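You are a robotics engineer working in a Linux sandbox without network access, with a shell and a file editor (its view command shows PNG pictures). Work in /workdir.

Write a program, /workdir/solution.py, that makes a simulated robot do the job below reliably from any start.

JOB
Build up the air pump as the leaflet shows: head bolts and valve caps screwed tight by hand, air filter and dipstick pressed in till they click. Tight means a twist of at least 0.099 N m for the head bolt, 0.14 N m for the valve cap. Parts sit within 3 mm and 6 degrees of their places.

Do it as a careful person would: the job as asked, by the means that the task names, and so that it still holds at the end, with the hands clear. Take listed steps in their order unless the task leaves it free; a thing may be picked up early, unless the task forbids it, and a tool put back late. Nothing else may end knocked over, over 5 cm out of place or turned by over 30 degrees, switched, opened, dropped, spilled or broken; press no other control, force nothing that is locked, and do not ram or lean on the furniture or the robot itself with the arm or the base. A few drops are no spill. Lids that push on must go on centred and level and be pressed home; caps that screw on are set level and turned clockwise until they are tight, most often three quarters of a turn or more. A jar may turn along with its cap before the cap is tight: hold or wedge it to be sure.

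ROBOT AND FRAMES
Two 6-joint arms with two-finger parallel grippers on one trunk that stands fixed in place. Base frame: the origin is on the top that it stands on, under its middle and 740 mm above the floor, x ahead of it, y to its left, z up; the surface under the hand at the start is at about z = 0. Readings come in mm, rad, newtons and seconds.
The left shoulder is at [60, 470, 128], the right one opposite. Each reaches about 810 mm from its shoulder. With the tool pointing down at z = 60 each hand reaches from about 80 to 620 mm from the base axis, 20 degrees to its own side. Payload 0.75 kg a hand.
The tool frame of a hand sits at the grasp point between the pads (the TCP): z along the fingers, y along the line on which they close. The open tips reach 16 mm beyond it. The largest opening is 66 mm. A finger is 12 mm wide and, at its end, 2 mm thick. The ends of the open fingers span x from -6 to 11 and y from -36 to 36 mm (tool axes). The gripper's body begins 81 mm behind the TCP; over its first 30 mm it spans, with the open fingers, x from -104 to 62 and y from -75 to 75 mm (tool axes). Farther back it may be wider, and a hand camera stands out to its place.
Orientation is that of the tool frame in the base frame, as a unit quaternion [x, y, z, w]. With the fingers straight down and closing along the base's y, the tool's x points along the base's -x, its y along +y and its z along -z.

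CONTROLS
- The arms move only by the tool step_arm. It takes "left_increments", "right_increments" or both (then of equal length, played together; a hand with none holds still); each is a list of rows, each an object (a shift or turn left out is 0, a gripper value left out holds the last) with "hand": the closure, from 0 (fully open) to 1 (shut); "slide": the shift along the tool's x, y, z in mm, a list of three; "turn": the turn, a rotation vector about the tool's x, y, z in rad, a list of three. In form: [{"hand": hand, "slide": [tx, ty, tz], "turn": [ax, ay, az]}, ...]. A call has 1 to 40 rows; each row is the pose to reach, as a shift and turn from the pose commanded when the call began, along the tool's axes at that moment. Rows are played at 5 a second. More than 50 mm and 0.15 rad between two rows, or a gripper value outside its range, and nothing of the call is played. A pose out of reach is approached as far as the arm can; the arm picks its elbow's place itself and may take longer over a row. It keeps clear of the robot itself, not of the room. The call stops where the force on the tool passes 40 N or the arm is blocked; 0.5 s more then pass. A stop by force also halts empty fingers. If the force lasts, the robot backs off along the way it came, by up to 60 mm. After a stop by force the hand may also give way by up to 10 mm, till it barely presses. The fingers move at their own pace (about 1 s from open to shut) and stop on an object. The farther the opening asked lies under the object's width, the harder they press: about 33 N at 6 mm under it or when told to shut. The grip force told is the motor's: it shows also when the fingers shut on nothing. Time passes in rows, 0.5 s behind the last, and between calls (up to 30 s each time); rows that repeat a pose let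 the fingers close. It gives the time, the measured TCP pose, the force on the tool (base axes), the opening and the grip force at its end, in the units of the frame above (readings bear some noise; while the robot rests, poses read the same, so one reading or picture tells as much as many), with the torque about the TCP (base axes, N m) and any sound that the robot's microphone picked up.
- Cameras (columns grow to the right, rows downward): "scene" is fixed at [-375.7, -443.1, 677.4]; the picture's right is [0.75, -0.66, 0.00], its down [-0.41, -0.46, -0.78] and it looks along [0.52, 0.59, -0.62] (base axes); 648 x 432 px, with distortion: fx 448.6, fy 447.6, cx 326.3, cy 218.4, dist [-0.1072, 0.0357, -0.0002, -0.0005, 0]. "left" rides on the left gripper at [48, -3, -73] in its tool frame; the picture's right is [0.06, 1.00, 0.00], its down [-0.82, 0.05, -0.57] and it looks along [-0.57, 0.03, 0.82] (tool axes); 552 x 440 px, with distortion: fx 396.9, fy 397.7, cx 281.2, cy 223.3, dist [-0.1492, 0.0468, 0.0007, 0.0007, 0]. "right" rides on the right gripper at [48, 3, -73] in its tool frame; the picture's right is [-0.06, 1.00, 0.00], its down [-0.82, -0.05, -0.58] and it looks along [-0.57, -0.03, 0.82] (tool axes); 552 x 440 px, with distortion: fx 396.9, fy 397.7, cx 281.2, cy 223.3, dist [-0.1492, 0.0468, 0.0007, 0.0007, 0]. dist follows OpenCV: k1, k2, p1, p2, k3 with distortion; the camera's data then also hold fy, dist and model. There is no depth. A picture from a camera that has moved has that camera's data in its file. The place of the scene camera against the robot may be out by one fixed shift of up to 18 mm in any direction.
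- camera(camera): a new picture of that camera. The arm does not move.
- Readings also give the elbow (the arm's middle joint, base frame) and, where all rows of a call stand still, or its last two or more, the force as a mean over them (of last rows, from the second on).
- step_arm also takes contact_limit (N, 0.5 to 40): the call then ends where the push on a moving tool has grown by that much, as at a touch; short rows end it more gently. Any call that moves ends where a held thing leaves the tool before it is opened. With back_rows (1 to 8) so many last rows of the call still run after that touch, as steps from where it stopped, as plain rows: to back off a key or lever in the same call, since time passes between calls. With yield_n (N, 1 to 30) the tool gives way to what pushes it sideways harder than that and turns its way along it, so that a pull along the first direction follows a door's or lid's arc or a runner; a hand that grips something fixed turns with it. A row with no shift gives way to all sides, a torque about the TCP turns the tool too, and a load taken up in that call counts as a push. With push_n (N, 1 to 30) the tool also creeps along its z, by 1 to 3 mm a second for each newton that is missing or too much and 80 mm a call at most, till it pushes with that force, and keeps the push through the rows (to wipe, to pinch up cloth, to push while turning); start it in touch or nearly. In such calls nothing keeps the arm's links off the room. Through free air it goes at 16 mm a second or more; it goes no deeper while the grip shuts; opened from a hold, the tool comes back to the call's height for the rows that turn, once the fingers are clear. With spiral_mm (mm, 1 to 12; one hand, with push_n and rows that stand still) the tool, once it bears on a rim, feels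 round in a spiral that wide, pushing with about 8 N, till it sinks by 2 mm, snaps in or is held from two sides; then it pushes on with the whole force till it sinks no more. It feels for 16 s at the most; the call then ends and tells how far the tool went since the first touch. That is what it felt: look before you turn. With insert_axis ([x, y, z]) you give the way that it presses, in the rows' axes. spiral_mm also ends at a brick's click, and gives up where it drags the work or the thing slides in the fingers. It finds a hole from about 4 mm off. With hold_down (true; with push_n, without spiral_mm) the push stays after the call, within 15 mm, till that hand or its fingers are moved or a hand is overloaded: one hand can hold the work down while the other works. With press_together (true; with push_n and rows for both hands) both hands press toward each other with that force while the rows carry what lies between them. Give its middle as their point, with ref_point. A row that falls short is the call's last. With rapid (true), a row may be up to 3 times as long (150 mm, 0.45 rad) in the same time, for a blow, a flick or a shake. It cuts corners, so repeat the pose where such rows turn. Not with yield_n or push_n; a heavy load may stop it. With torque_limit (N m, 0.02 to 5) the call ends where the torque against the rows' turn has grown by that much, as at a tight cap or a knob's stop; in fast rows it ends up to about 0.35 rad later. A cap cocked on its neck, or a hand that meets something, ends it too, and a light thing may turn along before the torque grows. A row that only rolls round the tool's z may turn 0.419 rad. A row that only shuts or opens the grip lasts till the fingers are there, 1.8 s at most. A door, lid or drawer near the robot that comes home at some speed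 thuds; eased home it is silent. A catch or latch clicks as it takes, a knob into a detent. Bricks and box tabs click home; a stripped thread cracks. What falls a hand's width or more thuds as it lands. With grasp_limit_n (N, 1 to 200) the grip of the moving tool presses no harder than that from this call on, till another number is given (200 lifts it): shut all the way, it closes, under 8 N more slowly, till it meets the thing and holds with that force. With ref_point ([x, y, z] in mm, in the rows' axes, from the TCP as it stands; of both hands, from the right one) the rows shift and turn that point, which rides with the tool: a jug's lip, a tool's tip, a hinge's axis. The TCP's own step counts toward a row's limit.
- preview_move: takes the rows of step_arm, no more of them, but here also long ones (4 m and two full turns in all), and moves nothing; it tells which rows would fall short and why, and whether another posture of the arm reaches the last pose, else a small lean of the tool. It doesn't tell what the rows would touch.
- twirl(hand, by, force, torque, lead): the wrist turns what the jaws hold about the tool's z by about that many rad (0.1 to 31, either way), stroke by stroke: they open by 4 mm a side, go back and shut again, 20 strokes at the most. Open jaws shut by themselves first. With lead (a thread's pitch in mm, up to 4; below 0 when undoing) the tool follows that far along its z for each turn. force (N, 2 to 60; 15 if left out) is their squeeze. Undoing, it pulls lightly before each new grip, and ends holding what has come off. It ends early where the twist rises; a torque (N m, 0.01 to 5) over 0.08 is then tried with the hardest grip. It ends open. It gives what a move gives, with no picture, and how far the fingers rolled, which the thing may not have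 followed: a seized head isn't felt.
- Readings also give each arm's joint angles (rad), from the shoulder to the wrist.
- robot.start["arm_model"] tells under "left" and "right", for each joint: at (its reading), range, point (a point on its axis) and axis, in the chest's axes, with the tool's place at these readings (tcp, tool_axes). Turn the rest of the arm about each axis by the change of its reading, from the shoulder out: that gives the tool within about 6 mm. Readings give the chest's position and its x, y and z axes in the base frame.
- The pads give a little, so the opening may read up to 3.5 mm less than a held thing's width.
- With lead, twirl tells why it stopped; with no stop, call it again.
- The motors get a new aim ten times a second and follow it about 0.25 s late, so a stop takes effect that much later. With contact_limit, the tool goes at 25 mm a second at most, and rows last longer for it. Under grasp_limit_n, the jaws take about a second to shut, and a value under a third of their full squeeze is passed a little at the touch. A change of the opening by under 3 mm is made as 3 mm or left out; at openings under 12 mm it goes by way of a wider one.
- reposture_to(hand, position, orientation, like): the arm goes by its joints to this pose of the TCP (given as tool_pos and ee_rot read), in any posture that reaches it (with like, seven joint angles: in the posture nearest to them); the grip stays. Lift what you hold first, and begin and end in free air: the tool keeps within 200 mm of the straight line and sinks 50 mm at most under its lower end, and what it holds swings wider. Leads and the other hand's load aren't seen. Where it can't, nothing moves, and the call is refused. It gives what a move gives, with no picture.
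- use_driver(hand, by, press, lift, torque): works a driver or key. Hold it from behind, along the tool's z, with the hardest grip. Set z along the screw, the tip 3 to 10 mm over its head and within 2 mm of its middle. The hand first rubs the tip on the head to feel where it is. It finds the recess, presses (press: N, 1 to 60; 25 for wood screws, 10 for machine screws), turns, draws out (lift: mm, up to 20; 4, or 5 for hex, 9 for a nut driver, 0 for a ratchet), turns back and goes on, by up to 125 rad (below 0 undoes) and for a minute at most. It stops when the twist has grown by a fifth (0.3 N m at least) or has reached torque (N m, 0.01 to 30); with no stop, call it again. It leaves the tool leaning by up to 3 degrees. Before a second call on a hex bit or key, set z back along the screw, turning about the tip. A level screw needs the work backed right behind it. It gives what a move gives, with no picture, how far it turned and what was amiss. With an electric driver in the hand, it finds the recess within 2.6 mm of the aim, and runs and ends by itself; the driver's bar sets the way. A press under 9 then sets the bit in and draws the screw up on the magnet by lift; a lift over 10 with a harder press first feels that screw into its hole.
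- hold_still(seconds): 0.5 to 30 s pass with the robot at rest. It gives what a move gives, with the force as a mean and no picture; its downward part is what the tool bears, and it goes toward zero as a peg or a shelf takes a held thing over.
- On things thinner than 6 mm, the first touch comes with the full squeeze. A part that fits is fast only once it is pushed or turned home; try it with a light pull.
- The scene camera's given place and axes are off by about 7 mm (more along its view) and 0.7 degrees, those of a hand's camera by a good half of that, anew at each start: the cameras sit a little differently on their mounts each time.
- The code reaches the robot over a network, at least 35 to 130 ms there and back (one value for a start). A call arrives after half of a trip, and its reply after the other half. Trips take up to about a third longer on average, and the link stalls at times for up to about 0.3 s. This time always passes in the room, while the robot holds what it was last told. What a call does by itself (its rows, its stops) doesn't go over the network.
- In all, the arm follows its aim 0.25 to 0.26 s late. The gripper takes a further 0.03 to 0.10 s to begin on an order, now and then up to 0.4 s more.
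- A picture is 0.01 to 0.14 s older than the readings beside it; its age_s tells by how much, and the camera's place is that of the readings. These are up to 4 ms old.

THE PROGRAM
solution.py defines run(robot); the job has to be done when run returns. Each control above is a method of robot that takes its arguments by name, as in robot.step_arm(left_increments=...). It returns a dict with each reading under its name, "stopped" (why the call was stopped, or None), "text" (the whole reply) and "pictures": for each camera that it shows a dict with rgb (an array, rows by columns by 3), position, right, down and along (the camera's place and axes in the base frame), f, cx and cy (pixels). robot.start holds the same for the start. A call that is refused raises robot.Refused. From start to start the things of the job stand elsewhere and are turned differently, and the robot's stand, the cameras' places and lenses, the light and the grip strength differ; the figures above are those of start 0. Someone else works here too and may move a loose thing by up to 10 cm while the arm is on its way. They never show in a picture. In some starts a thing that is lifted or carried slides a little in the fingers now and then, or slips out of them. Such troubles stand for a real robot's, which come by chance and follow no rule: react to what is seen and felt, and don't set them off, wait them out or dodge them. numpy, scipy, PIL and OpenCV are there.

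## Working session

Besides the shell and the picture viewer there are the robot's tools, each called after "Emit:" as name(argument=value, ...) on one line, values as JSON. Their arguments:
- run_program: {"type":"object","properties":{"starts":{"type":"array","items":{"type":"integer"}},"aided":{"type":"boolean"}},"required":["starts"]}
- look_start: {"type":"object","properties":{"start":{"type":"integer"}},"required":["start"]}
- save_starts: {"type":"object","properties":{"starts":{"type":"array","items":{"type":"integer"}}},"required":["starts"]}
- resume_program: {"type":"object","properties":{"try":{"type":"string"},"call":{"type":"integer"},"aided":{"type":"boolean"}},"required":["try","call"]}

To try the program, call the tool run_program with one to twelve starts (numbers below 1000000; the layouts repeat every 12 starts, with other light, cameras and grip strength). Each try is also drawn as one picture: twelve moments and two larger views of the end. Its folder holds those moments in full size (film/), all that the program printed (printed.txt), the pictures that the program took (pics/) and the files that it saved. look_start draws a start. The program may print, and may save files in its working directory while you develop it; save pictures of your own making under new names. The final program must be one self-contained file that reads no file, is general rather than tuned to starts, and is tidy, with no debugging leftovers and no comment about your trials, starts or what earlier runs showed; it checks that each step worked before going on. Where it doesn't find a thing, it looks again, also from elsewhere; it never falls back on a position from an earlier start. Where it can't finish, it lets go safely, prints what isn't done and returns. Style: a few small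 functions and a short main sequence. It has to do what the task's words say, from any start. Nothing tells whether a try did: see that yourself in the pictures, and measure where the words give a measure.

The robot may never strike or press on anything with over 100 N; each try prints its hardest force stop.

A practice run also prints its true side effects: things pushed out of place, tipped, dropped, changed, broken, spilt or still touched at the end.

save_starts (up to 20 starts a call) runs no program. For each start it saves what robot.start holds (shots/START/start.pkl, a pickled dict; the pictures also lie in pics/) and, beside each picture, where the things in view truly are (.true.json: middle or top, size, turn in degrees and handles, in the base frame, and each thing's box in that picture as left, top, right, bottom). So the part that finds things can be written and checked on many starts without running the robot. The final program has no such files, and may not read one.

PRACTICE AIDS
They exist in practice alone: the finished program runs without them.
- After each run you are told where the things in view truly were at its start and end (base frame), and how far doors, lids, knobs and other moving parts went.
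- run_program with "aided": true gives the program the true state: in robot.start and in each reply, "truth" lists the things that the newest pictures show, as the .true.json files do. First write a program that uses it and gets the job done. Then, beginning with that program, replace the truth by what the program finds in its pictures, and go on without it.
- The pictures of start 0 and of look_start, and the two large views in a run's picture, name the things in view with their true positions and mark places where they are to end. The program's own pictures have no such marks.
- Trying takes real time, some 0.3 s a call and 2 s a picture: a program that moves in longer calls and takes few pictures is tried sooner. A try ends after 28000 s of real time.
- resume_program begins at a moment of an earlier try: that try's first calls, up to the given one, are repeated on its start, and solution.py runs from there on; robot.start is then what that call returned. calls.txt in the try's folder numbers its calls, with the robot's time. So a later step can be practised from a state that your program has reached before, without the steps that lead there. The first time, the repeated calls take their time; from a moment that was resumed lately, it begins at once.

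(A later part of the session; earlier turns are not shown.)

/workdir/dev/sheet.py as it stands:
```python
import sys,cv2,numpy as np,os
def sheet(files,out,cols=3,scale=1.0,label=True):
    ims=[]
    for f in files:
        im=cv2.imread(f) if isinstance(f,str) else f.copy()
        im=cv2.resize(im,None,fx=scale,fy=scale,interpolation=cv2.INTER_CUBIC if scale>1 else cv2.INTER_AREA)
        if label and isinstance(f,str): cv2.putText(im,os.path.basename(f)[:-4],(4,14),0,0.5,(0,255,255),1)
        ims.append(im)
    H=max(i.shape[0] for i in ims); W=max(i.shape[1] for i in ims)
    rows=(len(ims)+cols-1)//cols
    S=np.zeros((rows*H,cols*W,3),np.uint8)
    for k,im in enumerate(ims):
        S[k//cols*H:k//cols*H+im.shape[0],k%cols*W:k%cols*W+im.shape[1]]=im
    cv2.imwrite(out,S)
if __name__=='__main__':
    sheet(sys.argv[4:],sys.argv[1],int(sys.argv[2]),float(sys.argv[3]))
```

```bash
cd /workdir; cat src/b_belief.py
```

```text
# ------------------------------------------------------------------ belief

class Belief:
    """A Kalman filter over a tree of frames; each frame has six error terms."""

    def __init__(self):
        self.frames, self.cov = [], np.zeros((0, 0))

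    def add(self, frame):
        self.frames.append(frame)
        self.cov = np.pad(self.cov, (0, 6))
        return slice(len(self.cov) - 6, len(self.cov))

    def accept(self, change, cov):
        for frame in self.frames:
            frame.correct(change[frame.slot])
        self.cov = (cov + cov.T) / 2


def spread(mm, degrees):
    return np.r_[np.broadcast_to(mm, 3), np.radians(np.broadcast_to(degrees, 3))]


class Frame:
    """An uncertain pose on a parent frame, or on the bench; it may have a shape."""

    def __init__(self, belief, parent=None, pose=np.eye(4), sigma=np.zeros(6), name=None):
        self.belief, self.slot = belief, belief.add(self)
        self.name, self.shape = name, SHAPES.get(name)
        self.put(parent, pose, sigma)

    def put(self, parent, pose, sigma):
        self.parent, self.local = parent, pose
        self.fade(0, sigma)

    def fade(self, keep, sigma):
        """Keeps a share of what is known about this frame, and fills up with sigma."""
        cov = self.belief.cov
        cov[self.slot] *= keep
        cov[:, self.slot] *= keep
        self.loosen(np.sqrt(1 - keep ** 2) * sigma)

    def loosen(self, sigma):
        self.belief.cov[self.slot, self.slot] += np.diag(sigma ** 2)

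    def correct(self, change):
        if change.any():
            self.local = self.local @ twist(change)

    def link(self, base, change):
        T = base @ self.local @ twist(change)
        return T, adjoint(T)

    def locate(self, change):
        """The pose under a change of the errors, and its rates by all the errors."""
        base, rates = self.parent.locate(change) if self.parent else (np.eye(4), np.zeros((6, len(change))))
        T, rates[:, self.slot] = self.link(base, change[self.slot])
        return T, rates

    @property
    def pose(self):
        return (self.parent.pose if self.parent else np.eye(4)) @ self.local


class Joints(Frame):
    """The six joints of an arm; their errors are offsets of the angles read."""
    USED = [0, 1, 3, 4, 5, 6]

    def __init__(self, belief, base, model, tcp):
        self.rest, self.limits = np.array(model['at'])[self.USED], np.array(model['range'])[self.USED]
        self.points = np.array(model['point'])[self.USED] + np.subtract(tcp, model['tcp'])
        self.axes = np.array(model['axis'])[self.USED]
        self.axes /= norm(self.axes, axis=1, keepdims=True)
        self.end = shift(*tcp)
        self.end[:3, :3] = Rotation.from_matrix(np.transpose(model['tool_axes'])).as_matrix()
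        self.read, self.offsets = self.rest.copy(), np.zeros(6)
        super().__init__(belief, base, self.end, np.radians([.7, .7, .7, 2.5, 2, 3.5]))

    def forward(self, q):
        T, rates = np.eye(4), np.zeros((6, 6))
        for j, (point, axis) in enumerate(zip(self.points, self.axes)):
            rates[3:, j], rates[:3, j] = T[:3, :3] @ axis, carry(T, point)
            step = twist(np.r_[0, 0, 0, axis * (q[j] - self.rest[j])])
            step[:3, 3] = point - step[:3, :3] @ point
            T = T @ step
        rates[:3] = np.cross(rates[:3].T, rates[3:].T).T
        return T @ self.end, rates

    def inverse(self, T, q):
        """The angles near q that give the pose, or None."""
        for _ in range(40):
            now, rates = self.forward(q)
            step = np.linalg.lstsq(rates, adjoint(now) @ untwist(inv(now) @ T), rcond=None)[0]
            q = q + step / max(1, np.abs(step).max() / .4)
            if np.abs(step).max() < 1e-5:
                return q
        return None

    def correct(self, change):
        self.offsets = self.offsets + change
        self.local = self.forward(self.read + self.offsets)[0]

    def link(self, base, change):
        T, rates = self.forward(self.read + self.offsets + change)
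        return base @ T, adjoint(base) @ rates


# ---------------------------------------------------------------- pictures

class Picture:
    """A camera picture with its lens, its colour gradients and its colour maps."""
    BINS = 12

    def __init__(self, data):
        self.rgb = data['rgb']
        self.size = np.array(self.rgb.shape[1::-1])
        self.focus = np.array([data['f'], data.get('fy', data['f'])])
        self.centre = np.array([data['cx'], data['cy']])
        self.dist = np.array(data.get('dist', np.zeros(5)), float)
        self.read_pose = shift(*data['position'])
        self.read_pose[:3, :3] = Rotation.from_matrix(np.c_[data['right'], data['down'], data['along']]).as_matrix()
        r, g, b = cv2.split(16 * np.sqrt(self.rgb.astype(np.float32) + 8))
        tones = cv2.GaussianBlur(cv2.merge([(r + g + b) / 3, 1.5 * (r - g), .6 * (r + g - 2 * b)]), (0, 0), .8)
        self.gx, self.gy = cv2.Sobel(tones, -1, 1, 0) / 8, cv2.Sobel(tones, -1, 0, 1) / 8
        self.maps = {}

    def project(self, points):
        k, x = self.dist, points[:, :2] / points[:, 2:].clip(1)
        r2 = (x ** 2).sum(1, keepdims=True).clip(max=2)
        bent = x * (1 + k[0] * r2 + k[1] * r2 ** 2) + 2 * x.prod(1, keepdims=True) * k[2:4] + (r2 + 2 * x ** 2) * k[3:1:-1]
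        return bent * self.focus + self.centre

    def rays(self, pixels):
        x = (np.reshape(pixels, (-1, 1, 2)) - self.centre) / self.focus
        x = cv2.undistortPoints(x, np.eye(3), self.dist).reshape(-1, 2)
        return np.c_[x, np.ones(len(x))] / np.hypot(1, norm(x, axis=1, keepdims=True))

    def inside(self, points, pixels, margin=4):
        return (points[:, 2] > 20) & (pixels > margin).all(1) & (pixels < self.size - 1 - margin).all(1)

    def outline(self, edges):
        """Edges in the camera's frame as points in space, pixels and pixel normals."""
        points, tangent, radius = edges[:, :3], edges[:, 3:6], edges[:, 6:]
        side = np.cross(tangent, points)
        reach = norm(side, axis=1, keepdims=True) + 1e-9
        k = (radius / reach).clip(-.99, .99)
        points = points + radius * (side * np.sqrt(1 - k * k) + np.cross(tangent, side) * k) / reach
        pixels = self.project(points)
        along = self.project(points + .1 * tangent) - pixels
        return points, pixels, along[:, ::-1] * [1, -1] / (norm(along, axis=1, keepdims=True) + 1e-9)

    def edges_near(self, pixels, normals, reach):
        """How far along each normal the likeliest edge lies, and how clear it is (0 to 1)."""
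        s = np.arange(-reach - .5, reach + .6, .5)
        nx, ny = normals[:, :1, None], normals[:, 1:, None]
        gx = gy = 0
        for aside in (-1, 0, 1):
            at = (pixels + aside * normals[:, ::-1] * [1, -1])[:, None] + s[:, None] * normals[:, None]
            gx = gx + cv2.remap(self.gx, at.astype(np.float32), None, cv2.INTER_LINEAR) / 3
            gy = gy + cv2.remap(self.gy, at.astype(np.float32), None, cv2.INTER_LINEAR) / 3
        across = norm(gx * nx + gy * ny, axis=2)
        clean = (across - norm(gx * ny - gy * nx, axis=2)).clip(0)[:, 1:-1]
        clean *= (across[:, 1:-1] >= across[:, :-2]) & (across[:, 1:-1] > across[:, 2:])
        i, j = np.arange(len(pixels)), (np.sqrt(clean) * np.exp(-1.4 * (s[1:-1] / reach) ** 2)).argmax(1)
        a, b, c = across[i, j], across[i, j + 1], across[i, j + 2]
        offset = s[j + 1] + .25 * ((a - c) / (a - 2 * b + c).clip(max=-1e-6)).clip(-1, 1)
        return offset, clean[i, j] ** 2 / (clean[i, j] ** 2 + 2.5 ** 2)

    def edge_maps(self):
        """For each direction, how clear an edge passes close by each pixel."""
        if 'edges' not in self.maps:
            half = self.BINS // 2
            g = [norm(self.gx * float(np.cos(a)) + self.gy * float(np.sin(a)), axis=2)
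                 for a in np.arange(self.BINS) * np.pi / self.BINS]
            clean = [(g[k] - g[k - half]).clip(0) for k in range(self.BINS)]
            self.maps['edges'] = np.array([cv2.GaussianBlur(cv2.dilate(c / (c + 4), np.ones((3, 3))), (0, 0), 1.2)
                                           for c in clean])
        return self.maps['edges']

    def colour_map(self, colour):
        """How much each pixel is of that colour (0 to 1), judged against the bench's wood."""
        if colour not in self.maps:
            r, g, b = cv2.split(np.log(cv2.GaussianBlur(self.rgb.astype(np.float32), (0, 0), .8) + 8))
            light, red, yellow = (r + g) / 2, r - g, g - b
            wood = (light > np.percentile(light, 30)) & (yellow > np.percentile(yellow, 40))
            light, red, yellow = (tone - np.median(tone[wood]) for tone in (light, red, yellow))
            tests = {'red': [red - .22], 'green': [-red - .3], 'brass': [yellow - .2, .22 - red],
                     'light': [-red - .08, -yellow - .14, light + .15], 'dark': [-light - .45, -yellow - .05]}
            self.maps[colour] = (np.min(tests[colour], axis=0) / .12 + .5).clip(0, 1)
        return self.maps[colour]

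    def patches(self, colour, radius):
        """The middles of the patches of a colour that are about this many pixels in radius."""
        heat = cv2.GaussianBlur(self.colour_map(colour), (0, 0), radius * .6)
        peaks = (heat == cv2.dilate(heat, np.ones((int(radius) | 1,) * 2))) & (heat > .15)
        return cv2.connectedComponentsWithStats(peaks.astype(np.uint8))[3][1:]

    def slide(self, pixels, normals, reach):
        """The match of an outline for each shift of up to reach pixels."""
        maps, score = self.edge_maps(), np.zeros((2 * reach + 1, 2 * reach + 1), np.float32)
        bins = np.round(np.arctan2(normals[:, 1], normals[:, 0]) / np.pi * self.BINS).astype(int) % self.BINS
        for k, (u, v) in zip(bins, pixels.round().astype(int) - reach):
            patch = maps[k, max(v, 0):max(v + 2 * reach + 1, 0), max(u, 0):max(u + 2 * reach + 1, 0)]
            score[max(-v, 0):, max(-u, 0):][:patch.shape[0], :patch.shape[1]] += patch - .15
        return score / len(pixels) + .15


class View:
    """A picture just taken by a camera frame, with the things that may show in it."""

    def __init__(self, picture, camera, things):
        self.picture, self.camera, self.things, self.belief = picture, camera, things, camera.belief

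    def relative(self, thing, change):
        """The thing's pose in the camera's frame, and its rates there."""
        (eye, eye_rates), (T, rates) = self.camera.locate(change), thing.locate(change)
        return inv(eye) @ T, adjoint(inv(eye)) @ (rates - eye_rates)

    def seen(self, thing, T, points, pixels):
        """Which points of a thing at T are in the picture and hidden by nothing."""
        ok = self.picture.inside(points, pixels)
        to_camera = inv(self.camera.pose)
        for other in [thing] + [t for t in self.things if t is not thing]:
            place = T if other is thing else to_camera @ other.pose
            middle = carry(place, other.shape.middle)
            t = (points @ middle / (points ** 2).sum(1)).clip(0, 1)
            near = ok & (norm(points * t[:, None] - middle, axis=1) < other.shape.radius)
            if near.any():
                ok[near] = ~other.shape.hides(inv(place)[:3, 3], carry(inv(place), points[near]))
        return ok

    def shown(self, thing, T):
        points, pixels, normals = self.picture.outline(carry_edges(T, thing.shape.edges))
        ok = self.seen(thing, T, points, pixels)
        return thing.shape.edges[ok], points[ok], pixels[ok], normals[ok]

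    def pixel_rates(self, points, pixels):
        rates = np.stack([self.picture.project(points + .01 * e) - pixels for e in np.eye(3)], axis=2) / .01
        return np.concatenate([rates, np.cross(points[:, None], rates)], axis=2)

    def solve(self, thing, change, edges, goals, weights, scale, rounds):
        """The change of the errors that brings these edges onto their goals."""
        cov = self.belief.cov
        for _ in range(rounds):
            T, rates = self.relative(thing, change)
            points, pixels, normals = self.picture.outline(carry_edges(T, edges))
            J = np.einsum('ni,nij->nj', normals, self.pixel_rates(points, pixels))
            miss = ((goals - pixels) * normals).sum(1)
            w = weights / (1 + (miss / scale) ** 2) ** 2 / max(1.5, scale) ** 2
            H = J.T @ (w[:, None] * J)
            gain = cov @ rates.T @ inv(np.eye(6) + H @ rates @ cov @ rates.T)
            change = gain @ (J.T @ (w * miss) + H @ rates @ change)
        return change, cov - gain @ H @ rates @ cov

    def starts(self, thing, count):
        """Changes of the errors to begin a fit from, after a search as wide as the doubt."""
        zero = np.zeros(len(self.belief.cov))
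        T, rates = self.relative(thing, zero)
        edges, points, pixels, _ = self.shown(thing, T)
        if len(edges) < 12:
            return []
        doubt, J = rates @ self.belief.cov @ rates.T, self.pixel_rates(points, pixels)
        width = np.sqrt(np.einsum('nij,jk,nik->n', J, doubt, J).mean())
        if width < 1.5:
            return [zero]
        drift = J.mean(0) @ doubt @ J.mean(0).T + np.eye(2)
        bend = np.sqrt(np.einsum('nij,jk,nik->n', J - J.mean(0), doubt, J - J.mean(0)).mean())
        reach = int(min(3.5 * np.sqrt(drift.diagonal().max()) + 2, 120))
        grid = np.stack(np.meshgrid(*[np.arange(-reach, reach + 1)] * 2), axis=2)
        penalty = .006 * np.einsum('uvi,ij,uvj->uv', grid, inv(drift), grid)
        edges, found = edges[::len(edges) // 130 + 1], []
        centre = self.picture.outline(carry_edges(T, edges))[1].mean(0)
        draws = np.random.default_rng(0).multivariate_normal(np.zeros(6), doubt, int(min(4 * bend ** 2, 150)) + 1,
                                                             check_valid='ignore')
        for draw in np.vstack([np.zeros(6), 1.2 * draws]):
            _, pixels, normals = self.picture.outline(carry_edges(twist(draw) @ T, edges))
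            pixels += centre - pixels.mean(0)
            score = self.picture.slide(pixels, normals, reach) - penalty
            found.append((score.max(), pixels + grid.reshape(-1, 2)[score.argmax()]))
        found.sort(key=lambda f: -f[0])
        return [self.solve(thing, zero, edges, goals, np.full(len(edges), 1e4), 300, 4)[0] for _, goals in found[:count]]

    def refine(self, thing, change):
        """Fits the thing's edges; gives the match (0 to 1), the change and its covariance."""
        for reach in (6, 4, 3, 2, 2):
            edges, _, pixels, normals = self.shown(thing, self.relative(thing, change)[0])
            if len(edges) < 12:
                return 0., change, None
            offset, clear = self.picture.edges_near(pixels, normals, reach)
            change, cov = self.solve(thing, change, edges, pixels + offset[:, None] * normals, clear, reach / 2, 2)
        return float(np.mean(clear * np.exp(-(offset / 1.3) ** 2))), change, cov

    def fit(self, thing, count=3):
        fits = [self.refine(thing, change) for change in self.starts(thing, count)]
        return max(fits, key=lambda f: f[0], default=(0., None, None))

    def track(self, thing, least=.4, jump=None):
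        """Takes the thing's fit into the belief if it matches; it may have jumped by (frame, sigma)."""
        match, change, cov = self.fit(thing)
        if jump:
            before = self.belief.cov.copy()
            jump[0].loosen(jump[1])
            far = self.fit(thing, 6)
            self.belief.cov = before
            if far[0] > match + .05:
                match, change, cov = far
        if match >= least:
            self.belief.accept(change, cov)
        self.match = match
        return match >= least
```

```bash
cd /workdir; cat src/c_arm.py
```

```text
# -------------------------------------------------------------------- arms

def blend(a, b, t):
    """The pose a share t of the way from a to b."""
    T = a @ twist(t * untwist(inv(a) @ b))
    T[:3, 3] = (1 - t) * a[:3, 3] + t * b[:3, 3]
    return T


def facing(T):
    return heading(T[:3, 1]) - 90


class Arm:
    """An arm with its hand camera. It is given true poses, and turns them into the robot's own."""
    WANDER, MARGINS = spread(.4, .15), np.array([.1, .1, .22, .1, .08, .12])

    def __init__(self, bench, side):
        self.bench, self.side, self.held = bench, side, None
        start, belief = bench.robot.start, bench.belief
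        picture = Picture(start['pictures'][side])
        self.base = Frame(belief, sigma=spread((4, 4, 1.5), (.15, .15, 0)))
        self.joints = Joints(belief, self.base, start['arm_model'][side], start[side + '_tool_pos'])
        self.tool = Frame(belief, self.joints, sigma=self.WANDER)
        self.mount = inv(self.joints.end) @ picture.read_pose
        self.camera = Frame(belief, self.tool, self.mount, spread((3.5, 3.5, 7), .45))
        self.fingers, self.grip = Frame(belief, self.tool), Frame(belief, self.tool)
        self.note(start)
        self.aim = self.sent = self.read
        self.way, self.widest = np.zeros(6), self.opening
        self.view(picture).track(self.fingers)

    def note(self, reply):
        T = shift(*reply[self.side + '_tool_pos'])
        T[:3, :3] = Rotation.from_quat(reply[self.side + '_ee_rot']).as_matrix()
        self.opening, self.text = reply[self.side + '_opening'], reply.get('text', '')
        self.force, self.moment = np.array(reply[self.side + '_ft_force']), np.array(reply[self.side + '_moment'])
        self.follow(T, np.array(reply[self.side + '_joint angles'])[Joints.USED])

    def follow(self, read, near):
        q = self.joints.inverse(read, near)
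        q = near if q is None else q
        keep = np.exp(-norm(q - self.joints.read) / .5)
        self.read, self.joints.read = read, q
        self.joints.correct(0)
        self.tool.local = twist(keep * untwist(self.tool.local))
        self.tool.fade(keep, self.WANDER)

    def view(self, picture):
        self.fingers.shape = finger_shape(self.opening)
        return View(picture, self.camera, self.bench.things + [self.fingers])

    def look(self):
        picture = Picture(self.bench.robot.camera(camera=self.side)['pictures'][self.side])
        self.follow(picture.read_pose @ inv(self.mount), self.joints.read)
        return self.view(picture)

    def viewpoint(self, point, yaw, lean, distance):
        """The tool pose from which the point shows just clear of the fingertips."""
        T = hand_pose((0, 0, 0), yaw, lean)
        return shift(*(point - carry(T @ self.mount, distance * np.array([0, -.2, .98])))) @ T

    def rows(self, aims, opening=None):
        hand = {} if opening is None else {'hand': float(np.clip(1 - opening / self.widest, 0, 1))}
        steps = [untwist(inv(self.sent) @ T) for T in aims]
        for last, step in zip(steps, steps[1:]):
            if norm(step[3:] - last[3:]) > np.pi:
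                step[3:] *= 1 - 2 * np.pi / norm(step[3:])
        return {self.side + '_increments': [dict(slide=d[:3].tolist(), turn=d[3:].tolist(), **hand) for d in steps]}

    def lead(self, aims):
        """The poses to send: shoulder and elbow are led by what their friction holds back."""
        q, poses = self.joints.inverse(self.aim, self.joints.read), []
        for T in aims:
            last, q = q, self.joints.inverse(T, q)
            if q is None:
                raise Trouble(f'the {self.side} arm is at the end of its reach')
            self.way = (self.way + (q - last) / np.radians(.06)).clip(-1, 1)
            friction = np.radians([0, norm((T[:3, 3] - self.joints.points[0])[:2]) / 720, .35, 0, .15, 0])
            poses.append(self.joints.forward(q + self.way * friction)[0])
        return poses

    def play(self, aims, opening=None, **options):
        poses = self.lead(aims)
        reply = self.bench.robot.step_arm(**self.rows(poses, opening), **options)
        self.note(reply)
        done = not reply['stopped'] and 'out of reach' not in reply['text']
        self.aim, self.sent, self.way = (aims[-1], poses[-1], self.way) if done else (self.read, self.read, 0 * self.way)
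        return done

    def settle(self):
        """Takes the pose reached as the one aimed at, which cancels sag and drift."""
        self.aim, self.sent = self.read, self.read @ inv(self.aim) @ self.sent

    def open(self, opening, force=200):
        self.play([self.aim] * 2, opening, grasp_limit_n=force)

    def nudge(self, move, about=np.zeros(3), pace=1., **options):
        """Shifts the aim by move[:3] and turns it by move[3:] about a point, both in base axes."""
        pivot, move = shift(*(about + self.aim[:3, 3] - self.tool.pose[:3, 3])), np.pad(move, (0, 6 - len(move)))
        count = int(min(max(norm(move[:3]) / pace, norm(move[3:]) / .05), 39)) + 1
        return self.play([pivot @ twist(move * (k + 1) / count) @ inv(pivot) @ self.aim for k in range(count)], **options)

    def roll(self, degrees, **options):
        count = int(abs(degrees) / 23) + 1
        return self.play([self.aim @ turn(z=degrees * (k + 1) / count) for k in range(count)], **options)

    def swing(self, T):
        """Where the arm points for T, and how far from there the hand is turned."""
        ahead = heading(T[:3, 3] * (1, 1, 0) - self.joints.points[0])
        return np.array([ahead, (facing(T) - ahead + 180) % 360 - 180])

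    def between(self, a, b):
        """Poses that lead gently from a to b."""
        yaws = self.swing(a).sum(), self.swing(b).sum()
        flat = [shift(*T[:3, 3]) @ turn(z=-yaw) @ shift(*-T[:3, 3]) @ T for T, yaw in zip((a, b), yaws)]
        spin = abs(yaws[1] - yaws[0]) + np.degrees(norm(untwist(inv(flat[0]) @ flat[1])[3:]))
        count = int(max(norm(b[:3, 3] - a[:3, 3]) / 22, spin / 4.5)) + 2
        poses = []
        for t in (1 - np.cos(np.linspace(0, np.pi, count + 1)[1:])) / 2:
            T = blend(*flat, t)
            T[:3, :3] = turn(z=yaws[0] + t * (yaws[1] - yaws[0]))[:3, :3] @ T[:3, :3]
            poses.append(T)
        return poses

    def angles(self, T):
        """The joint readings that put the tool truly at T, or None if it is out of reach."""
        joints = self.joints
        waist, roll = joints.rest[::5] + joints.axes[::5, 2] * np.radians(self.swing(T) - self.swing(joints.end))
        q = joints.inverse(inv(self.base.pose) @ T, np.array([waist, .3, 1.2, 0, 1.6, roll]))
        if q is None or (np.abs(q - joints.offsets - joints.limits.mean(1)) > np.ptp(joints.limits, axis=1) / 2 - self.MARGINS).any():
            return None
        return q - joints.offsets

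    def aims(self, poses):
        """What to command for these true poses, or None if one is out of reach."""
        angles = [self.angles(T) for T in poses]
        if any(q is None for q in angles):
            return None
        return [self.joints.forward(q)[0] for q in angles]

    def allows(self, poses):
        aims = self.aims(poses)
        if aims is None:
            return False
        return 'every row' in self.bench.robot.preview_move(**self.rows(aims[::-(len(aims) // 30 + 1)][::-1]))['text']

    def room(self, T, opening, without=(), enough=15.):
        """How much room the hand and its load have at T."""
        room = self.bench.room(gripper_shape(round(opening)), T, (self.held, *without), enough)
        if self.held:
            room = self.bench.room(self.held.shape, T @ inv(self.tool.pose) @ self.held.pose, (self.held, *without), room)
        return room

    def route(self, goal, opening):
        """The poses of a way to the goal that keeps clear: straight if it can, else over the top."""
        start, opening = self.tool.pose, max(opening, self.opening)
        needed = min(self.room(start, opening), self.room(goal, opening)) - 2
        beyond = self.bench.pump.pose[:2, 3] * (1, 0) if self.bench.pump else (150, 0)
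        best = None
        for height, detour in itertools.chain([(0, 0)], itertools.product((110, 160, 210, 260, 300), (0, .5))):
            stops = [start] + [shift(z=max(height - T[2, 3], 0)) @ T for T in (start, goal)] + [goal]
            if detour:
                middle = self.between(*stops[1:3])
                middle = middle[len(middle) // 2]
                stops.insert(2, shift(detour * (beyond[0] - middle[0, 3])) @ middle)
            poses = [T for a, b in zip(stops, stops[1:]) if a is start and b is goal or not np.allclose(a, b)
                     for T in self.between(a, b)] or [goal]
            room = min(self.room(T, opening) for T in poses[1::2] + [goal])
            if room > (best[0] if best else min(needed, 2)) and self.allows(poses):
                best = room, poses
                if room >= needed:
                    break
        if best is None:
            raise Trouble(f'the {self.side} hand finds no clear way')
        return best[1]

    def travel(self, goal, opening=None):
        self.settle()
        aims = self.aims(self.route(goal, opening or 0))
        for first in range(0, len(aims), 22):
            if not self.play(aims[first:first + 22], opening):
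                raise Trouble(f'the {self.side} hand was stopped on its way')

    def reaches(self, T):
        """Whether the robot would go to T from above."""
        return self.allows(self.between(self.tool.pose, shift(z=max(190 - T[2, 3], 0)) @ T)[::-5][::-1] + [T])

    def feed(self, frame, goal, axis=-UP, step=3., push=7., slow=0.):
        """Steers a frame on the tool along the axis to its goal; gives how far short it was held up."""
        self.settle()
        for _ in range(80):
            now = frame.pose
            miss = goal[:3, 3] - now[:3, 3]
            ahead = miss @ axis
            aside = miss - ahead * axis
            if ahead < .3 or (self.aim - self.read)[:3, 3] @ axis > push:
                break
            stride = min(np.clip((ahead - slow) / 2.5, step, 10), ahead + .2)
            move = np.r_[.6 * (aside - aside.clip(-.25, .25)) + stride * axis, .4 * untwist(goal @ inv(now))[3:]]
            if not self.nudge(move, now[:3, 3], pace=max(stride, step) / 2.5):
                break
        return (goal - frame.pose)[:3, 3] @ axis

    def back_off(self, distance, axis=UP):
        """Moves along the axis by the distance, or as far as the arm reaches."""
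        while distance > 10 and self.angles(shift(*distance * axis) @ self.tool.pose) is None:
            distance -= 5
        self.nudge(distance * axis, pace=6)


class Bench:
    """All that is known of the robot and of the things on the bench."""

    def __init__(self, robot):
        self.robot, self.belief, self.things, self.pump = robot, Belief(), [], None
        self.add('mast', np.eye(4))
        self.probe = Frame(self.belief)
        self.left, self.right = Arm(self, 'left'), Arm(self, 'right')

    def add(self, name, pose, sigma=np.zeros(6), parent=None):
        self.things.append(Frame(self.belief, parent, pose, sigma, name))
        return self.things[-1]

    def all(self, *names):
        return [thing for thing in self.things if thing.name in names]

    def room(self, shape, T, without, enough):
        back = inv(T)
        for thing in self.things:
            if thing not in without:
                enough = shape.gap(thing.shape, back @ thing.pose, enough)
        return enough
```

```bash
cd /workdir; cat src/d_find.py src/e_handle.py src/f_job.py
```

```text
# ----------------------------------------------------------------- finding

def spins(T, step=15, span=360):
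    return [T @ turn(z=a) for a in range(0, span, step)]


def spot(view, probe, name, rests, radius):
    """The (match, pose) of each patch of the part's colour, lying in the best of these ways."""
    picture, eye, found = view.picture, view.camera.pose, []
    probe.name, probe.shape = name, SHAPES[name]
    scale = picture.focus[0] * -eye[2, 2] / eye[2, 3]

    def laid(rest, pixel):
        ray, middle = eye[:3, :3] @ picture.rays(pixel)[0], carry(rest, probe.shape.middle)
        return shift(*(eye[:3, 3] + ray * (middle[2] - eye[2, 3]) / min(ray[2], -.1) - middle)) @ rest

    def guess(rest, pixel):
        T = inv(eye) @ laid(rest, pixel)
        _, _, pixels, normals = view.shown(probe, T)
        if len(pixels) < 25:
            return 0., rest
        reach, some = int(radius * scale * .7) + 4, slice(None, None, len(pixels) // 90 + 1)
        score = picture.slide(pixels[some], normals[some], reach)
        return score.max(), laid(rest, pixel + np.unravel_index(score.argmax(), score.shape)[::-1] - reach)

    for pixel in picture.patches(probe.shape.colour, radius * scale):
        score, T = max((guess(rest, pixel) for rest in rests), key=lambda g: g[0])
        if score > .3:
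            probe.put(None, T, spread((2, 2, .1), (.05, .05, 5)))
            match, change, _ = view.fit(probe, 2)
            if match:
                T = probe.locate(change)[0]
                found.append((match, T))
    return sorted(found, key=lambda f: -f[0])


# ---------------------------------------------------------------- handling

def choose(arm, choices, opening, without=(), least=0):
    """Of the choices (cost, tool poses, ...), the cheapest one with room that the arm reaches."""
    def key(T):
        return (T.round(2) + 0).tobytes()

    poses = {key(T): T for choice in choices for T in choice[1]}
    efforts = {k: effort(arm, T) for k, T in poses.items()}
    rooms = {k: arm.room(T, opening, without) for k, T in poses.items() if efforts[k] < np.inf}
    ranking = []
    for choice in choices:
        keys = [key(T) for T in choice[1]]
        room = min(rooms.get(k, -np.inf) for k in keys)
        if room > least:
            ranking.append((choice[0] + 2 * np.mean([efforts[k] for k in keys]) - room, keys, choice))
    reached = {}
    for _, keys, choice in sorted(ranking, key=lambda entry: entry[0]):
        for k in keys:
            if k not in reached and len(reached) < 60 and all(reached.get(other, True) for other in keys):
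                reached[k] = arm.reaches(poses[k])
        if all(reached.get(k) for k in keys):
            return choice
    raise Trouble(f'the {arm.side} hand has no room')


def effort(arm, T):
    """A small cost for a turned wrist, a leaning hand and a stretched arm."""
    q = arm.angles(T)
    return np.inf if q is None else abs(arm.swing(T)[1]) / 40 + angle(T[:3, 2], -UP) / 8 + 20 * max(.95 - q[2], 0)


def look_at(arm, point, distance, yaw=None, lean=-10):
    """Looks at a point from as near the given side as the arm can."""
    yaw = arm.swing(shift(*point))[0] if yaw is None else yaw
    choices = [(abs(a) / 6 + abs(b) / 3, [arm.viewpoint(point, yaw + a, lean + b, distance)])
               for a in range(-160, 181, 20) for b in (-15, 0, 15)]
    arm.travel(choose(arm, choices, arm.widest, least=8)[1][0], arm.widest)
    return arm.look()


def track_pump(arm, view=None):
    view = view or arm.look()
    for thing in [arm.bench.pump] + [t for t in arm.bench.things if t.parent is arm.bench.pump and len(t.shape.edges)]:
        view.track(thing)
    return view


def grips_at(height, depth=0, yaws=range(0, 360, 15), leans=(0, 10, -10, 20, 30)):
    """Grips that put a point of the part's axis on the pads, at a depth beyond the TCP."""
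    return [(0, hand_pose((0, 0, height), yaw, lean) @ shift(-3.5, 0, -depth)) for yaw in yaws for lean in leans]


def take(arm, part, grips, width, goals, rise, force=200, spare=8, without=()):
    """Picks up a part by one of the grips (cost, tool pose on the part); gives the goal that suits it."""
    opening = min(width + 2 * spare, arm.widest)
    choices = [(cost, [part.pose @ G, shift(z=55) @ part.pose @ G, goal @ G, shift(*rise) @ goal @ G], G, goal)
               for cost, G in grips for goal in goals]
    _, _, G, goal = choose(arm, choices, opening, [part, *without])
    for height in (55, 25):
        arm.travel(shift(z=height) @ part.pose @ G, arm.widest)
        if not arm.look().track(part):
            raise Trouble(f'the {part.name} is not where it was')
    arm.open(opening)
    arm.feed(arm.tool, part.pose @ G)
    arm.look().track(part)
    arm.open(0, force)
    if abs(arm.opening + 1.5 - width) > 4:
        raise Trouble(f'the fingers missed the {part.name}')
    hold = inv(arm.tool.pose) @ part.pose
    arm.grip.put(arm.tool, shift(y=-carry(hold, part.shape.middle)[1]), spread((1, .4, .7), (1, 2, 2)))
    part.put(arm.grip, hold, np.zeros(6))
    arm.held = part
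    return goal


def check_hold(arm):
    """Looks how the part lies in the fingers."""
    view = arm.look()
    arm.grip.loosen(spread((.5, .05, .5), (.1, 1, .1)))
    if not view.track(arm.held, jump=(arm.grip, spread((3, 0, 3), (1, 6, 1)))):
        raise Trouble(f'the {arm.held.name} is not in the fingers')
    return view


def bring(arm, goal, height):
    """Carries the held part to a height over its goal and looks at both."""
    arm.travel(shift(z=height) @ goal @ inv(arm.held.pose) @ arm.tool.pose)
    track_pump(arm, check_hold(arm))


def let_go(arm, spare=6, sigma=spread(1, 2), away=UP):
    part, pump = arm.held, arm.bench.pump
    part.put(pump, inv(pump.pose) @ part.pose, sigma)
    arm.held = None
    arm.play([arm.read])
    arm.open(arm.opening + 2 * spare)
    arm.back_off(35, away)


# ----------------------------------------------------------------- the job

def park(arm):
    sign = 1 if arm.side == 'left' else -1
    arm.travel(hand_pose((230, 400 * sign, 260), -30 * sign), arm.widest)


def calibrate(arm):
    """Looks at the crankcase from several sides, which shows the errors of the arm."""
    pump = arm.bench.pump
    ahead = arm.swing(pump.pose)[0]
    for yaw, lean, distance in ((0, -20, 230), (-60, -10, 180), (-100, 10, 170), (0, 15, 160), (60, -10, 180), (100, 10, 170), (0, -15, 150)):
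        T = arm.viewpoint(carry(pump.pose, (0, 0, DECK)), ahead + yaw, lean, distance)
        if arm.room(T, arm.widest) > 12 and arm.reaches(T):
            arm.travel(T, arm.widest)
            arm.look().track(pump)


def fit_piston(bench):
    arm, piston = bench.left, bench.find('piston')
    goals = [bench.pump.pose @ shift(z=PIN_Z - 16.9) @ turn(z=a) for a in (0, 180)]
    grips = [(6 * abs(G[1, 1]) ** 2, G) for _, G in grips_at(34)]
    goal = take(arm, piston, grips, 36, goals, 70 * UP)
    arm.nudge(30 * UP, pace=5)
    check_hold(arm)
    bring(arm, goal, 70)
    bring(arm, goal, 40)
    short = arm.feed(piston, shift(z=-3) @ goal)
    log('short', short)
    track_pump(arm, check_hold(arm))
    let_go(arm)
    track_pump(arm)


def fit_pin(bench):
    arm, pin, pump = bench.right, bench.find('piston pin'), bench.pump
    piston = next(t for t in bench.things if t.name == 'piston')
    park(bench.left)
    for yaw, lean in ((60, 20), (90, 35)):
        arm.travel(arm.viewpoint(carry(pump.pose, (0, -10, PIN_Z)), yaw, lean, 150), arm.widest)
        track_pump(arm)
    corner = shift(1.3, 0, -16)
    grips = [(abs(lean - 30) / 2, inv(ALONG_Y) @ hand_pose((0, -8.5, -2.5), 90, lean) @ corner) for lean in (20, 25, 30, 35)]
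    goal = pump.pose @ shift(z=PIN_Z) @ ALONG_Y
    take(arm, pin, grips, 9.8, [goal @ shift(z=-30)], 0 * UP, without=bench.all('cradle'))
    arm.nudge(30 * UP, pace=5)
    check_hold(arm)
    bring(arm, goal @ shift(z=-70), 0)
    axis = goal[:3, 2]
    arm.feed(pin, pump.pose @ shift(0, -42, PIN_Z) @ ALONG_Y, axis)
    track_pump(arm, check_hold(arm))
    short = arm.feed(pin, pump.pose @ shift(0, -10.5, PIN_Z) @ ALONG_Y, axis, step=1.5)
    log('short', short)
    track_pump(arm, check_hold(arm))
    let_go(arm, away=-axis)
    track_pump(arm)


def push_pin(bench):
    arm, pump = bench.right, bench.pump
    pin = next(t for t in bench.things if t.name == 'piston pin')
    axis = pump.pose[:3, 1]
    push = lambda y: pump.pose @ hand_pose((0, y, PIN_Z - 2), 90, 45) @ shift(1.3, 0, -16)
    arm.travel(push(-55))
    track_pump(arm)
    arm.open(0, 10)
    short = arm.feed(arm.tool, push(-15), axis, step=2, push=8)
    log('short', short)
    arm.look()
    arm.nudge(-30 * axis, pace=3)
    pin.put(pump, shift(z=PIN_Z) @ ALONG_Y, spread((.2, .2, 3), .1))
    arm.travel(arm.viewpoint(carry(pump.pose, (0, -10, PIN_Z)), 70, 30, 130), arm.widest)
    track_pump(arm)


def stack(bench, name, height, top, yaws):
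    arm, part = bench.left, bench.find(name)
    park(bench.right)
    goals = [bench.pump.pose @ shift(z=height) @ turn(z=a) for a in (0, 180)]
    goal = take(arm, part, grips_at(top, yaws=yaws), 58, goals, 60 * UP)
    arm.nudge(30 * UP, pace=5)
    check_hold(arm)
    bring(arm, goal, 90)
    bring(arm, goal, 65 if name == 'barrel' else 30)
    short = arm.feed(part, shift(z=-3) @ goal)
    log('short', short)
    track_pump(arm, check_hold(arm))
    let_go(arm)
    track_pump(arm)
```

```bash
cd /workdir; cat dev/build.py dev/hooks.py dev/extra.py dev/lib.py
```

```text
import sys,glob,re
# usage: build.py step1 step2 ... [key=value]   (from=<try>:<call>)
src=''.join(open(f).read() for f in sorted(glob.glob('/workdir/src/*.py')))
opt={'steps':[a for a in sys.argv[1:] if '=' not in a.split('(')[0]]}
for a in sys.argv[1:]:
    if '=' in a.split('(')[0]:
        k,v=a.split('=',1)
        if k=='from':
            t,c=v.split(':'); opt['state']=glob.glob(f'/workdir/runs/{t}/state_{c}_*.pkl')[0]; opt['call']=int(c)
        else: opt[k]=v
if opt['steps']:
    src+=f'\nOPT = {opt!r}\n'+open('/workdir/dev/hooks.py').read()+open('/workdir/dev/extra.py').read()
compile(src,'solution.py','exec')
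open('/workdir/solution.py','w').write(src); print(opt,len(src.splitlines()))


# ===================================================================== DEV
import pickle, time, os, io, traceback
np.set_printoptions(linewidth=200, precision=2, suppress=True, floatmode='fixed')
NAMES = {'cylinder barrel': 'barrel', 'cylinder head': 'head', 'brass valve': 'valve'}
LOGF = open('log.txt', 'w')
def log(*a):
    print(f'[{DEV.n}]', *a, file=LOGF, flush=True)
class DevRobot:
    def __init__(s, robot, n=0):
        s.robot, s.n, s.start, s.truth, s.bench, s.lastpic, s.newtruth = robot, n, robot.start, [], None, 0, []
        s.Refused = robot.Refused
        s.eat(robot.start)
    def eat(s, rep):
        s.newtruth = rep.get('truth') or []
        if isinstance(s.newtruth, dict): s.newtruth = s.newtruth.get('things', [])
        s.truth += s.newtruth
    def __getattr__(s, name):
        f = getattr(s.robot, name)
        def call(**kw):
            s.n += 1
            rep = f(**kw)
            s.eat(rep)
            if name == 'camera': s.lastpic = s.n; s.lastcam = kw['camera']
            elif name == 'preview_move':
                if 'every row' not in rep['text']: log('preview', rep['text'][:200])
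            elif name != 'step_arm' or rep['stopped'] or 'short' in rep['text'] or 'push_n' in kw or 'sound' in rep['text'].lower() or 'hear' in rep['text'].lower():
                log('TEXT', name, {k: v for k, v in kw.items() if 'incr' not in k}, ' | '.join(l for l in rep['text'].split('\n') if not l.startswith(('left_', 'right_', 'chest', 'clock')))[:600])
            s.rep = rep
            return rep
        return call
def dev_pose(T):
    return f'{T[:3,3]} r{np.degrees(untwist(T)[3:])}'
_play = Arm.play
JOINTS = []
def play(s, aims, opening=None, **o):
    flush_look(); q0 = s.joints.read; done = _play(s, aims, opening, **o); rep = DEV.rep
    qa = s.joints.inverse(s.aim, s.joints.read)
    if qa is not None: JOINTS.append((DEV.n, s.side, len(aims), q0, s.joints.read, qa, s.held and s.held.name, s.force, s.moment))
    f = s.held or s.tool
    T = f.pose if not s.bench.pump else inv(s.bench.pump.pose) @ f.pose
    log(s.side[0], len(aims), f.name or 'tcp', T[:3, 3], 'z', T[:2, 2] * 57.3, f'yaw {(facing(T)+180)%360-180:.1f}', 'lag', (s.aim - s.read)[:3, 3], 'F', np.array(rep[s.side + '_ft_force']), 'w', s.opening, rep[s.side + '_finger_force'])
    return done
Arm.play = play
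_track = View.track
def track(v, thing, least=.4, jump=None):
    before = inv(v.camera.pose) @ thing.pose
    _track(v, thing, least, jump); match = v.match
    after = inv(v.camera.pose) @ thing.pose
    if match > 0:
        pump = DEV.bench.pump if DEV.bench else None
        ref = thing.parent.parent.pose if thing.parent is not None and thing.parent.parent is not None and thing.name else pump.pose if pump and thing is not pump else np.eye(4)
        log('  track', thing.name, f'{match:.2f}', 'moved', v.camera.pose[:3, :3] @ (after - before)[:3, 3], 'at', dev_pose(inv(ref) @ thing.pose))
        if not hasattr(v, 'im'): v.im = cv2.resize(v.picture.rgb[..., ::-1], None, fx=2, fy=2, interpolation=cv2.INTER_CUBIC)
        T = after
        for p in v.shown(thing, T)[2]: cv2.circle(v.im, tuple(int(round(c)) for c in (p * 2 + .5) * 4), 5, (255, 255, 0) if match >= least else (255, 0, 255), -1, cv2.LINE_AA, 2)
        os.makedirs('ov', exist_ok=True); cv2.imwrite(f'ov/{DEV.lastpic:04d}.jpg', v.im)
    return match >= least
View.track = track
_look = Arm.look
LOOKS = []
def flush_look():
    if LOOKS and 'v' in LOOKS[-1]:
        v = LOOKS[-1].pop('v'); LOOKS[-1].update(cam=v.camera.pose, things=[(t.name, t.pose) for t in v.things], tool=v.camera.parent.pose)
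def look(s):
    flush_look(); v = _look(s)
    LOOKS.append(dict(n=DEV.n, side=s.side, v=v, opening=s.opening, truth=DEV.newtruth, held=s.held and s.held.name)); return v
Arm.look = look
def truth_things(bench):
    seen = {}
    for o in DEV.truth:
        n = NAMES.get(o['name'], o['name']); c = o['centre']
        if n not in SHAPES or n in ('leaflet', 'crankcase'): continue
        if any(t.name == n and norm(t.pose[:2, 3] - c[:2]) < 12 for t in bench.things): continue
        T = shift(*c) @ ALONG_Y if n == 'piston pin' else shift(c[0], c[1], o['foot_top_z'][0]) @ turn(z=o['yaw'] + 90 if n in ('piston', 'barrel', 'head', 'head bolt') else 0)
        bench.add(n, T, spread((3, 1, 3), (1, 1, 0)) if n == 'piston pin' else spread((3, 3, .1 if T[2, 3] < 1 else 1), (.05, .05, 5 if n in ('piston', 'barrel', 'head', 'head bolt') else 0)))
        if n in ('head bolt', 'air filter', 'dipstick'): bench.add('rack', shift(*c[:2]))
        if n == 'piston pin': bench.add('cradle', shift(*c[:2]))
def dev_setup(bench):
    pin = [o for o in DEV.truth if o['name'] == 'head bolt']
    y = 50 if not pin or max(o['centre'][1] for o in pin) > -200 else -50
    bench.pump = bench.add('crankcase', shift(157, y - 2), spread((5, 5, .1), (.05, .05, 2)))
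    bench.add('leaflet', shift(275, y))
    for arm in (bench.right, bench.left): park(arm)
    for arm, sign in ((bench.right, -1), (bench.left, 1)):
        truth_things(bench)
        calibrate(arm)
        if OPT.get('survey'):
            for x, yy in ((190, 110), (20, 110), (20, 260), (190, 260)):
                arm.travel(arm.viewpoint(np.array([x, yy * sign, 0]), -90 * sign, -20, 300)); arm.look()
        truth_things(bench)
        if arm is bench.right: park(arm)
    for a in (bench.left, bench.right): log(a.side, np.degrees(a.joints.offsets), a.base.local[:3, 3], untwist(inv(a.mount) @ a.camera.local)[:3])
def find(bench, name):
    return [t for t in bench.things if t.name == name and t.parent is None][0]
if not hasattr(Bench, 'find'): Bench.find = find
class Pk(pickle.Pickler):
    def persistent_id(s, o):
        if o is DEV: return ('dev',)
        if isinstance(o, type) and globals().get(o.__name__) is o and o.__module__ == Bench.__module__: return ('cls', o.__name__)
        if isinstance(o, Shape): return ('shape', next((k for k, v in SHAPES.items() if v is o), None))
    def reducer_override(s, o):
        if type(o).__module__ == Bench.__module__ and not isinstance(o, type): return (object.__new__, (type(o),), o.__dict__)
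        return NotImplemented
class Upk(pickle.Unpickler):
    def persistent_load(s, p):
        return DEV if p[0] == 'dev' else globals()[p[1]] if p[0] == 'cls' else SHAPES.get(p[1])
def checkpoint(bench, name):
    Pk(open(f'state_{DEV.n}_{name}.pkl', 'wb')).dump((bench, DEV.truth))
    log('=== checkpoint', name, f'{time.time() - DEV.t0:.0f}s cpu {time.process_time():.0f}')
    print('checkpoint', name, DEV.n)
def run(robot):
    global DEV
    DEV = DevRobot(robot, OPT.get('call', 0)); DEV.t0 = time.time()
    try:
        if 'state' in OPT:
            bench, DEV.truth = Upk(open(OPT['state'], 'rb')).load()
            for a in (bench.left, bench.right):
                if not hasattr(a, 'sent'): a.sent, a.way = a.aim, np.zeros(6)
        else:
            bench = Bench(DEV)
        DEV.bench = bench
        for step in OPT['steps']:
            log('=== step', step)
            eval(step + ('(bench)' if '(' not in step else ''))
            checkpoint(bench, step.split('(')[0])
    except Exception:
        log(traceback.format_exc()); print(traceback.format_exc()[-300:])
    flush_look(); pickle.dump(LOOKS, open('looks.pkl', 'wb')); pickle.dump(JOINTS, open('joints.pkl', 'wb'))
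def setup2(bench):
    pic = Picture(bench.robot.start['pictures']['scene'])
    cam = Frame(bench.belief, None, pic.read_pose, spread(1, .1))
    match, T = spot(View(pic, cam, []), bench.probe, 'crankcase', spins(np.eye(4), 10), 50)[0]
    bench.pump = bench.add('crankcase', shift(*T[:2, 3]) @ turn(z=heading(T[:, 0])), spread((18, 18, .1), (.05, .05, 2)))
    bench.add('leaflet', shift(120), parent=bench.pump)
    for arm in (bench.right, bench.left): park(arm)
    for arm, sign in ((bench.right, -1), (bench.left, 1)):
        calibrate(arm)
        for x, yy in ((190, 110), (20, 110), (20, 260), (190, 260)):
            arm.travel(arm.viewpoint(np.array([x, yy * sign, 0]), -90 * sign, -20, 300)); arm.look()
        for x, yy, yaw, lean in ((40, 150, 150, -10), (150, 200, 0, -10), (100, 280, 30, -25)):
            look_at(arm, np.array([x, yy * sign, 0]), 260, yaw * -sign, lean)
        park(arm)
    for a in (bench.left, bench.right): log(a.side, np.degrees(a.joints.offsets), a.base.local[:3, 3], untwist(inv(a.mount) @ a.camera.local)[:3])
    log('pump', dev_pose(bench.pump.pose))
import sys,pickle,json,glob,time,os
for _f in sorted(glob.glob('/workdir/src/*.py')): exec(compile(open(_f).read(),_f,'exec'))
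np.set_printoptions(linewidth=200,precision=2,suppress=True)
sys.path.insert(0,'/workdir/dev')
from sheet import sheet
def load_pic(f):
    d=json.load(open(f[:-4]+'.json')); d['rgb']=cv2.imread(f)[...,::-1].copy(); return Picture(d)
def looks(run):
    L=pickle.load(open(f'/workdir/runs/{run}/looks.pkl','rb'))
    fs=sorted([f for f in glob.glob(f'/workdir/runs/{run}/pics/*.png') if 'scene' not in f],key=lambda f:int(os.path.basename(f).split('_')[0]))[-len(L):]
    for l,f in zip(L,fs): l['file']=f; assert l['side'] in os.path.basename(f),(l['n'],f)
    return L
def crop(pic,cam,point,half,size=250,edges=None,T=None,shape=None):
    P=carry(inv(cam),[point]); uv=pic.project(P)[0]; r=half*400/P[0,2]; k=size/2/r
    M=np.array([[-k,0,size/2+k*uv[0]],[0,-k,size/2+k*uv[1]]])
    im=cv2.warpAffine(pic.rgb[...,::-1],M,(size,size),flags=cv2.INTER_CUBIC)
    if shape is not None:
        pts,px,_=pic.outline(carry_edges(inv(cam)@T,shape.edges)); B=inv(inv(cam)@T)
        for p in px[~shape.hides(B[:3,3],carry(B,pts))]: cv2.circle(im,tuple(int(round(c*4)) for c in M@np.r_[p,1]),4,(255,255,0),-1,cv2.LINE_AA,2)
    return im
```

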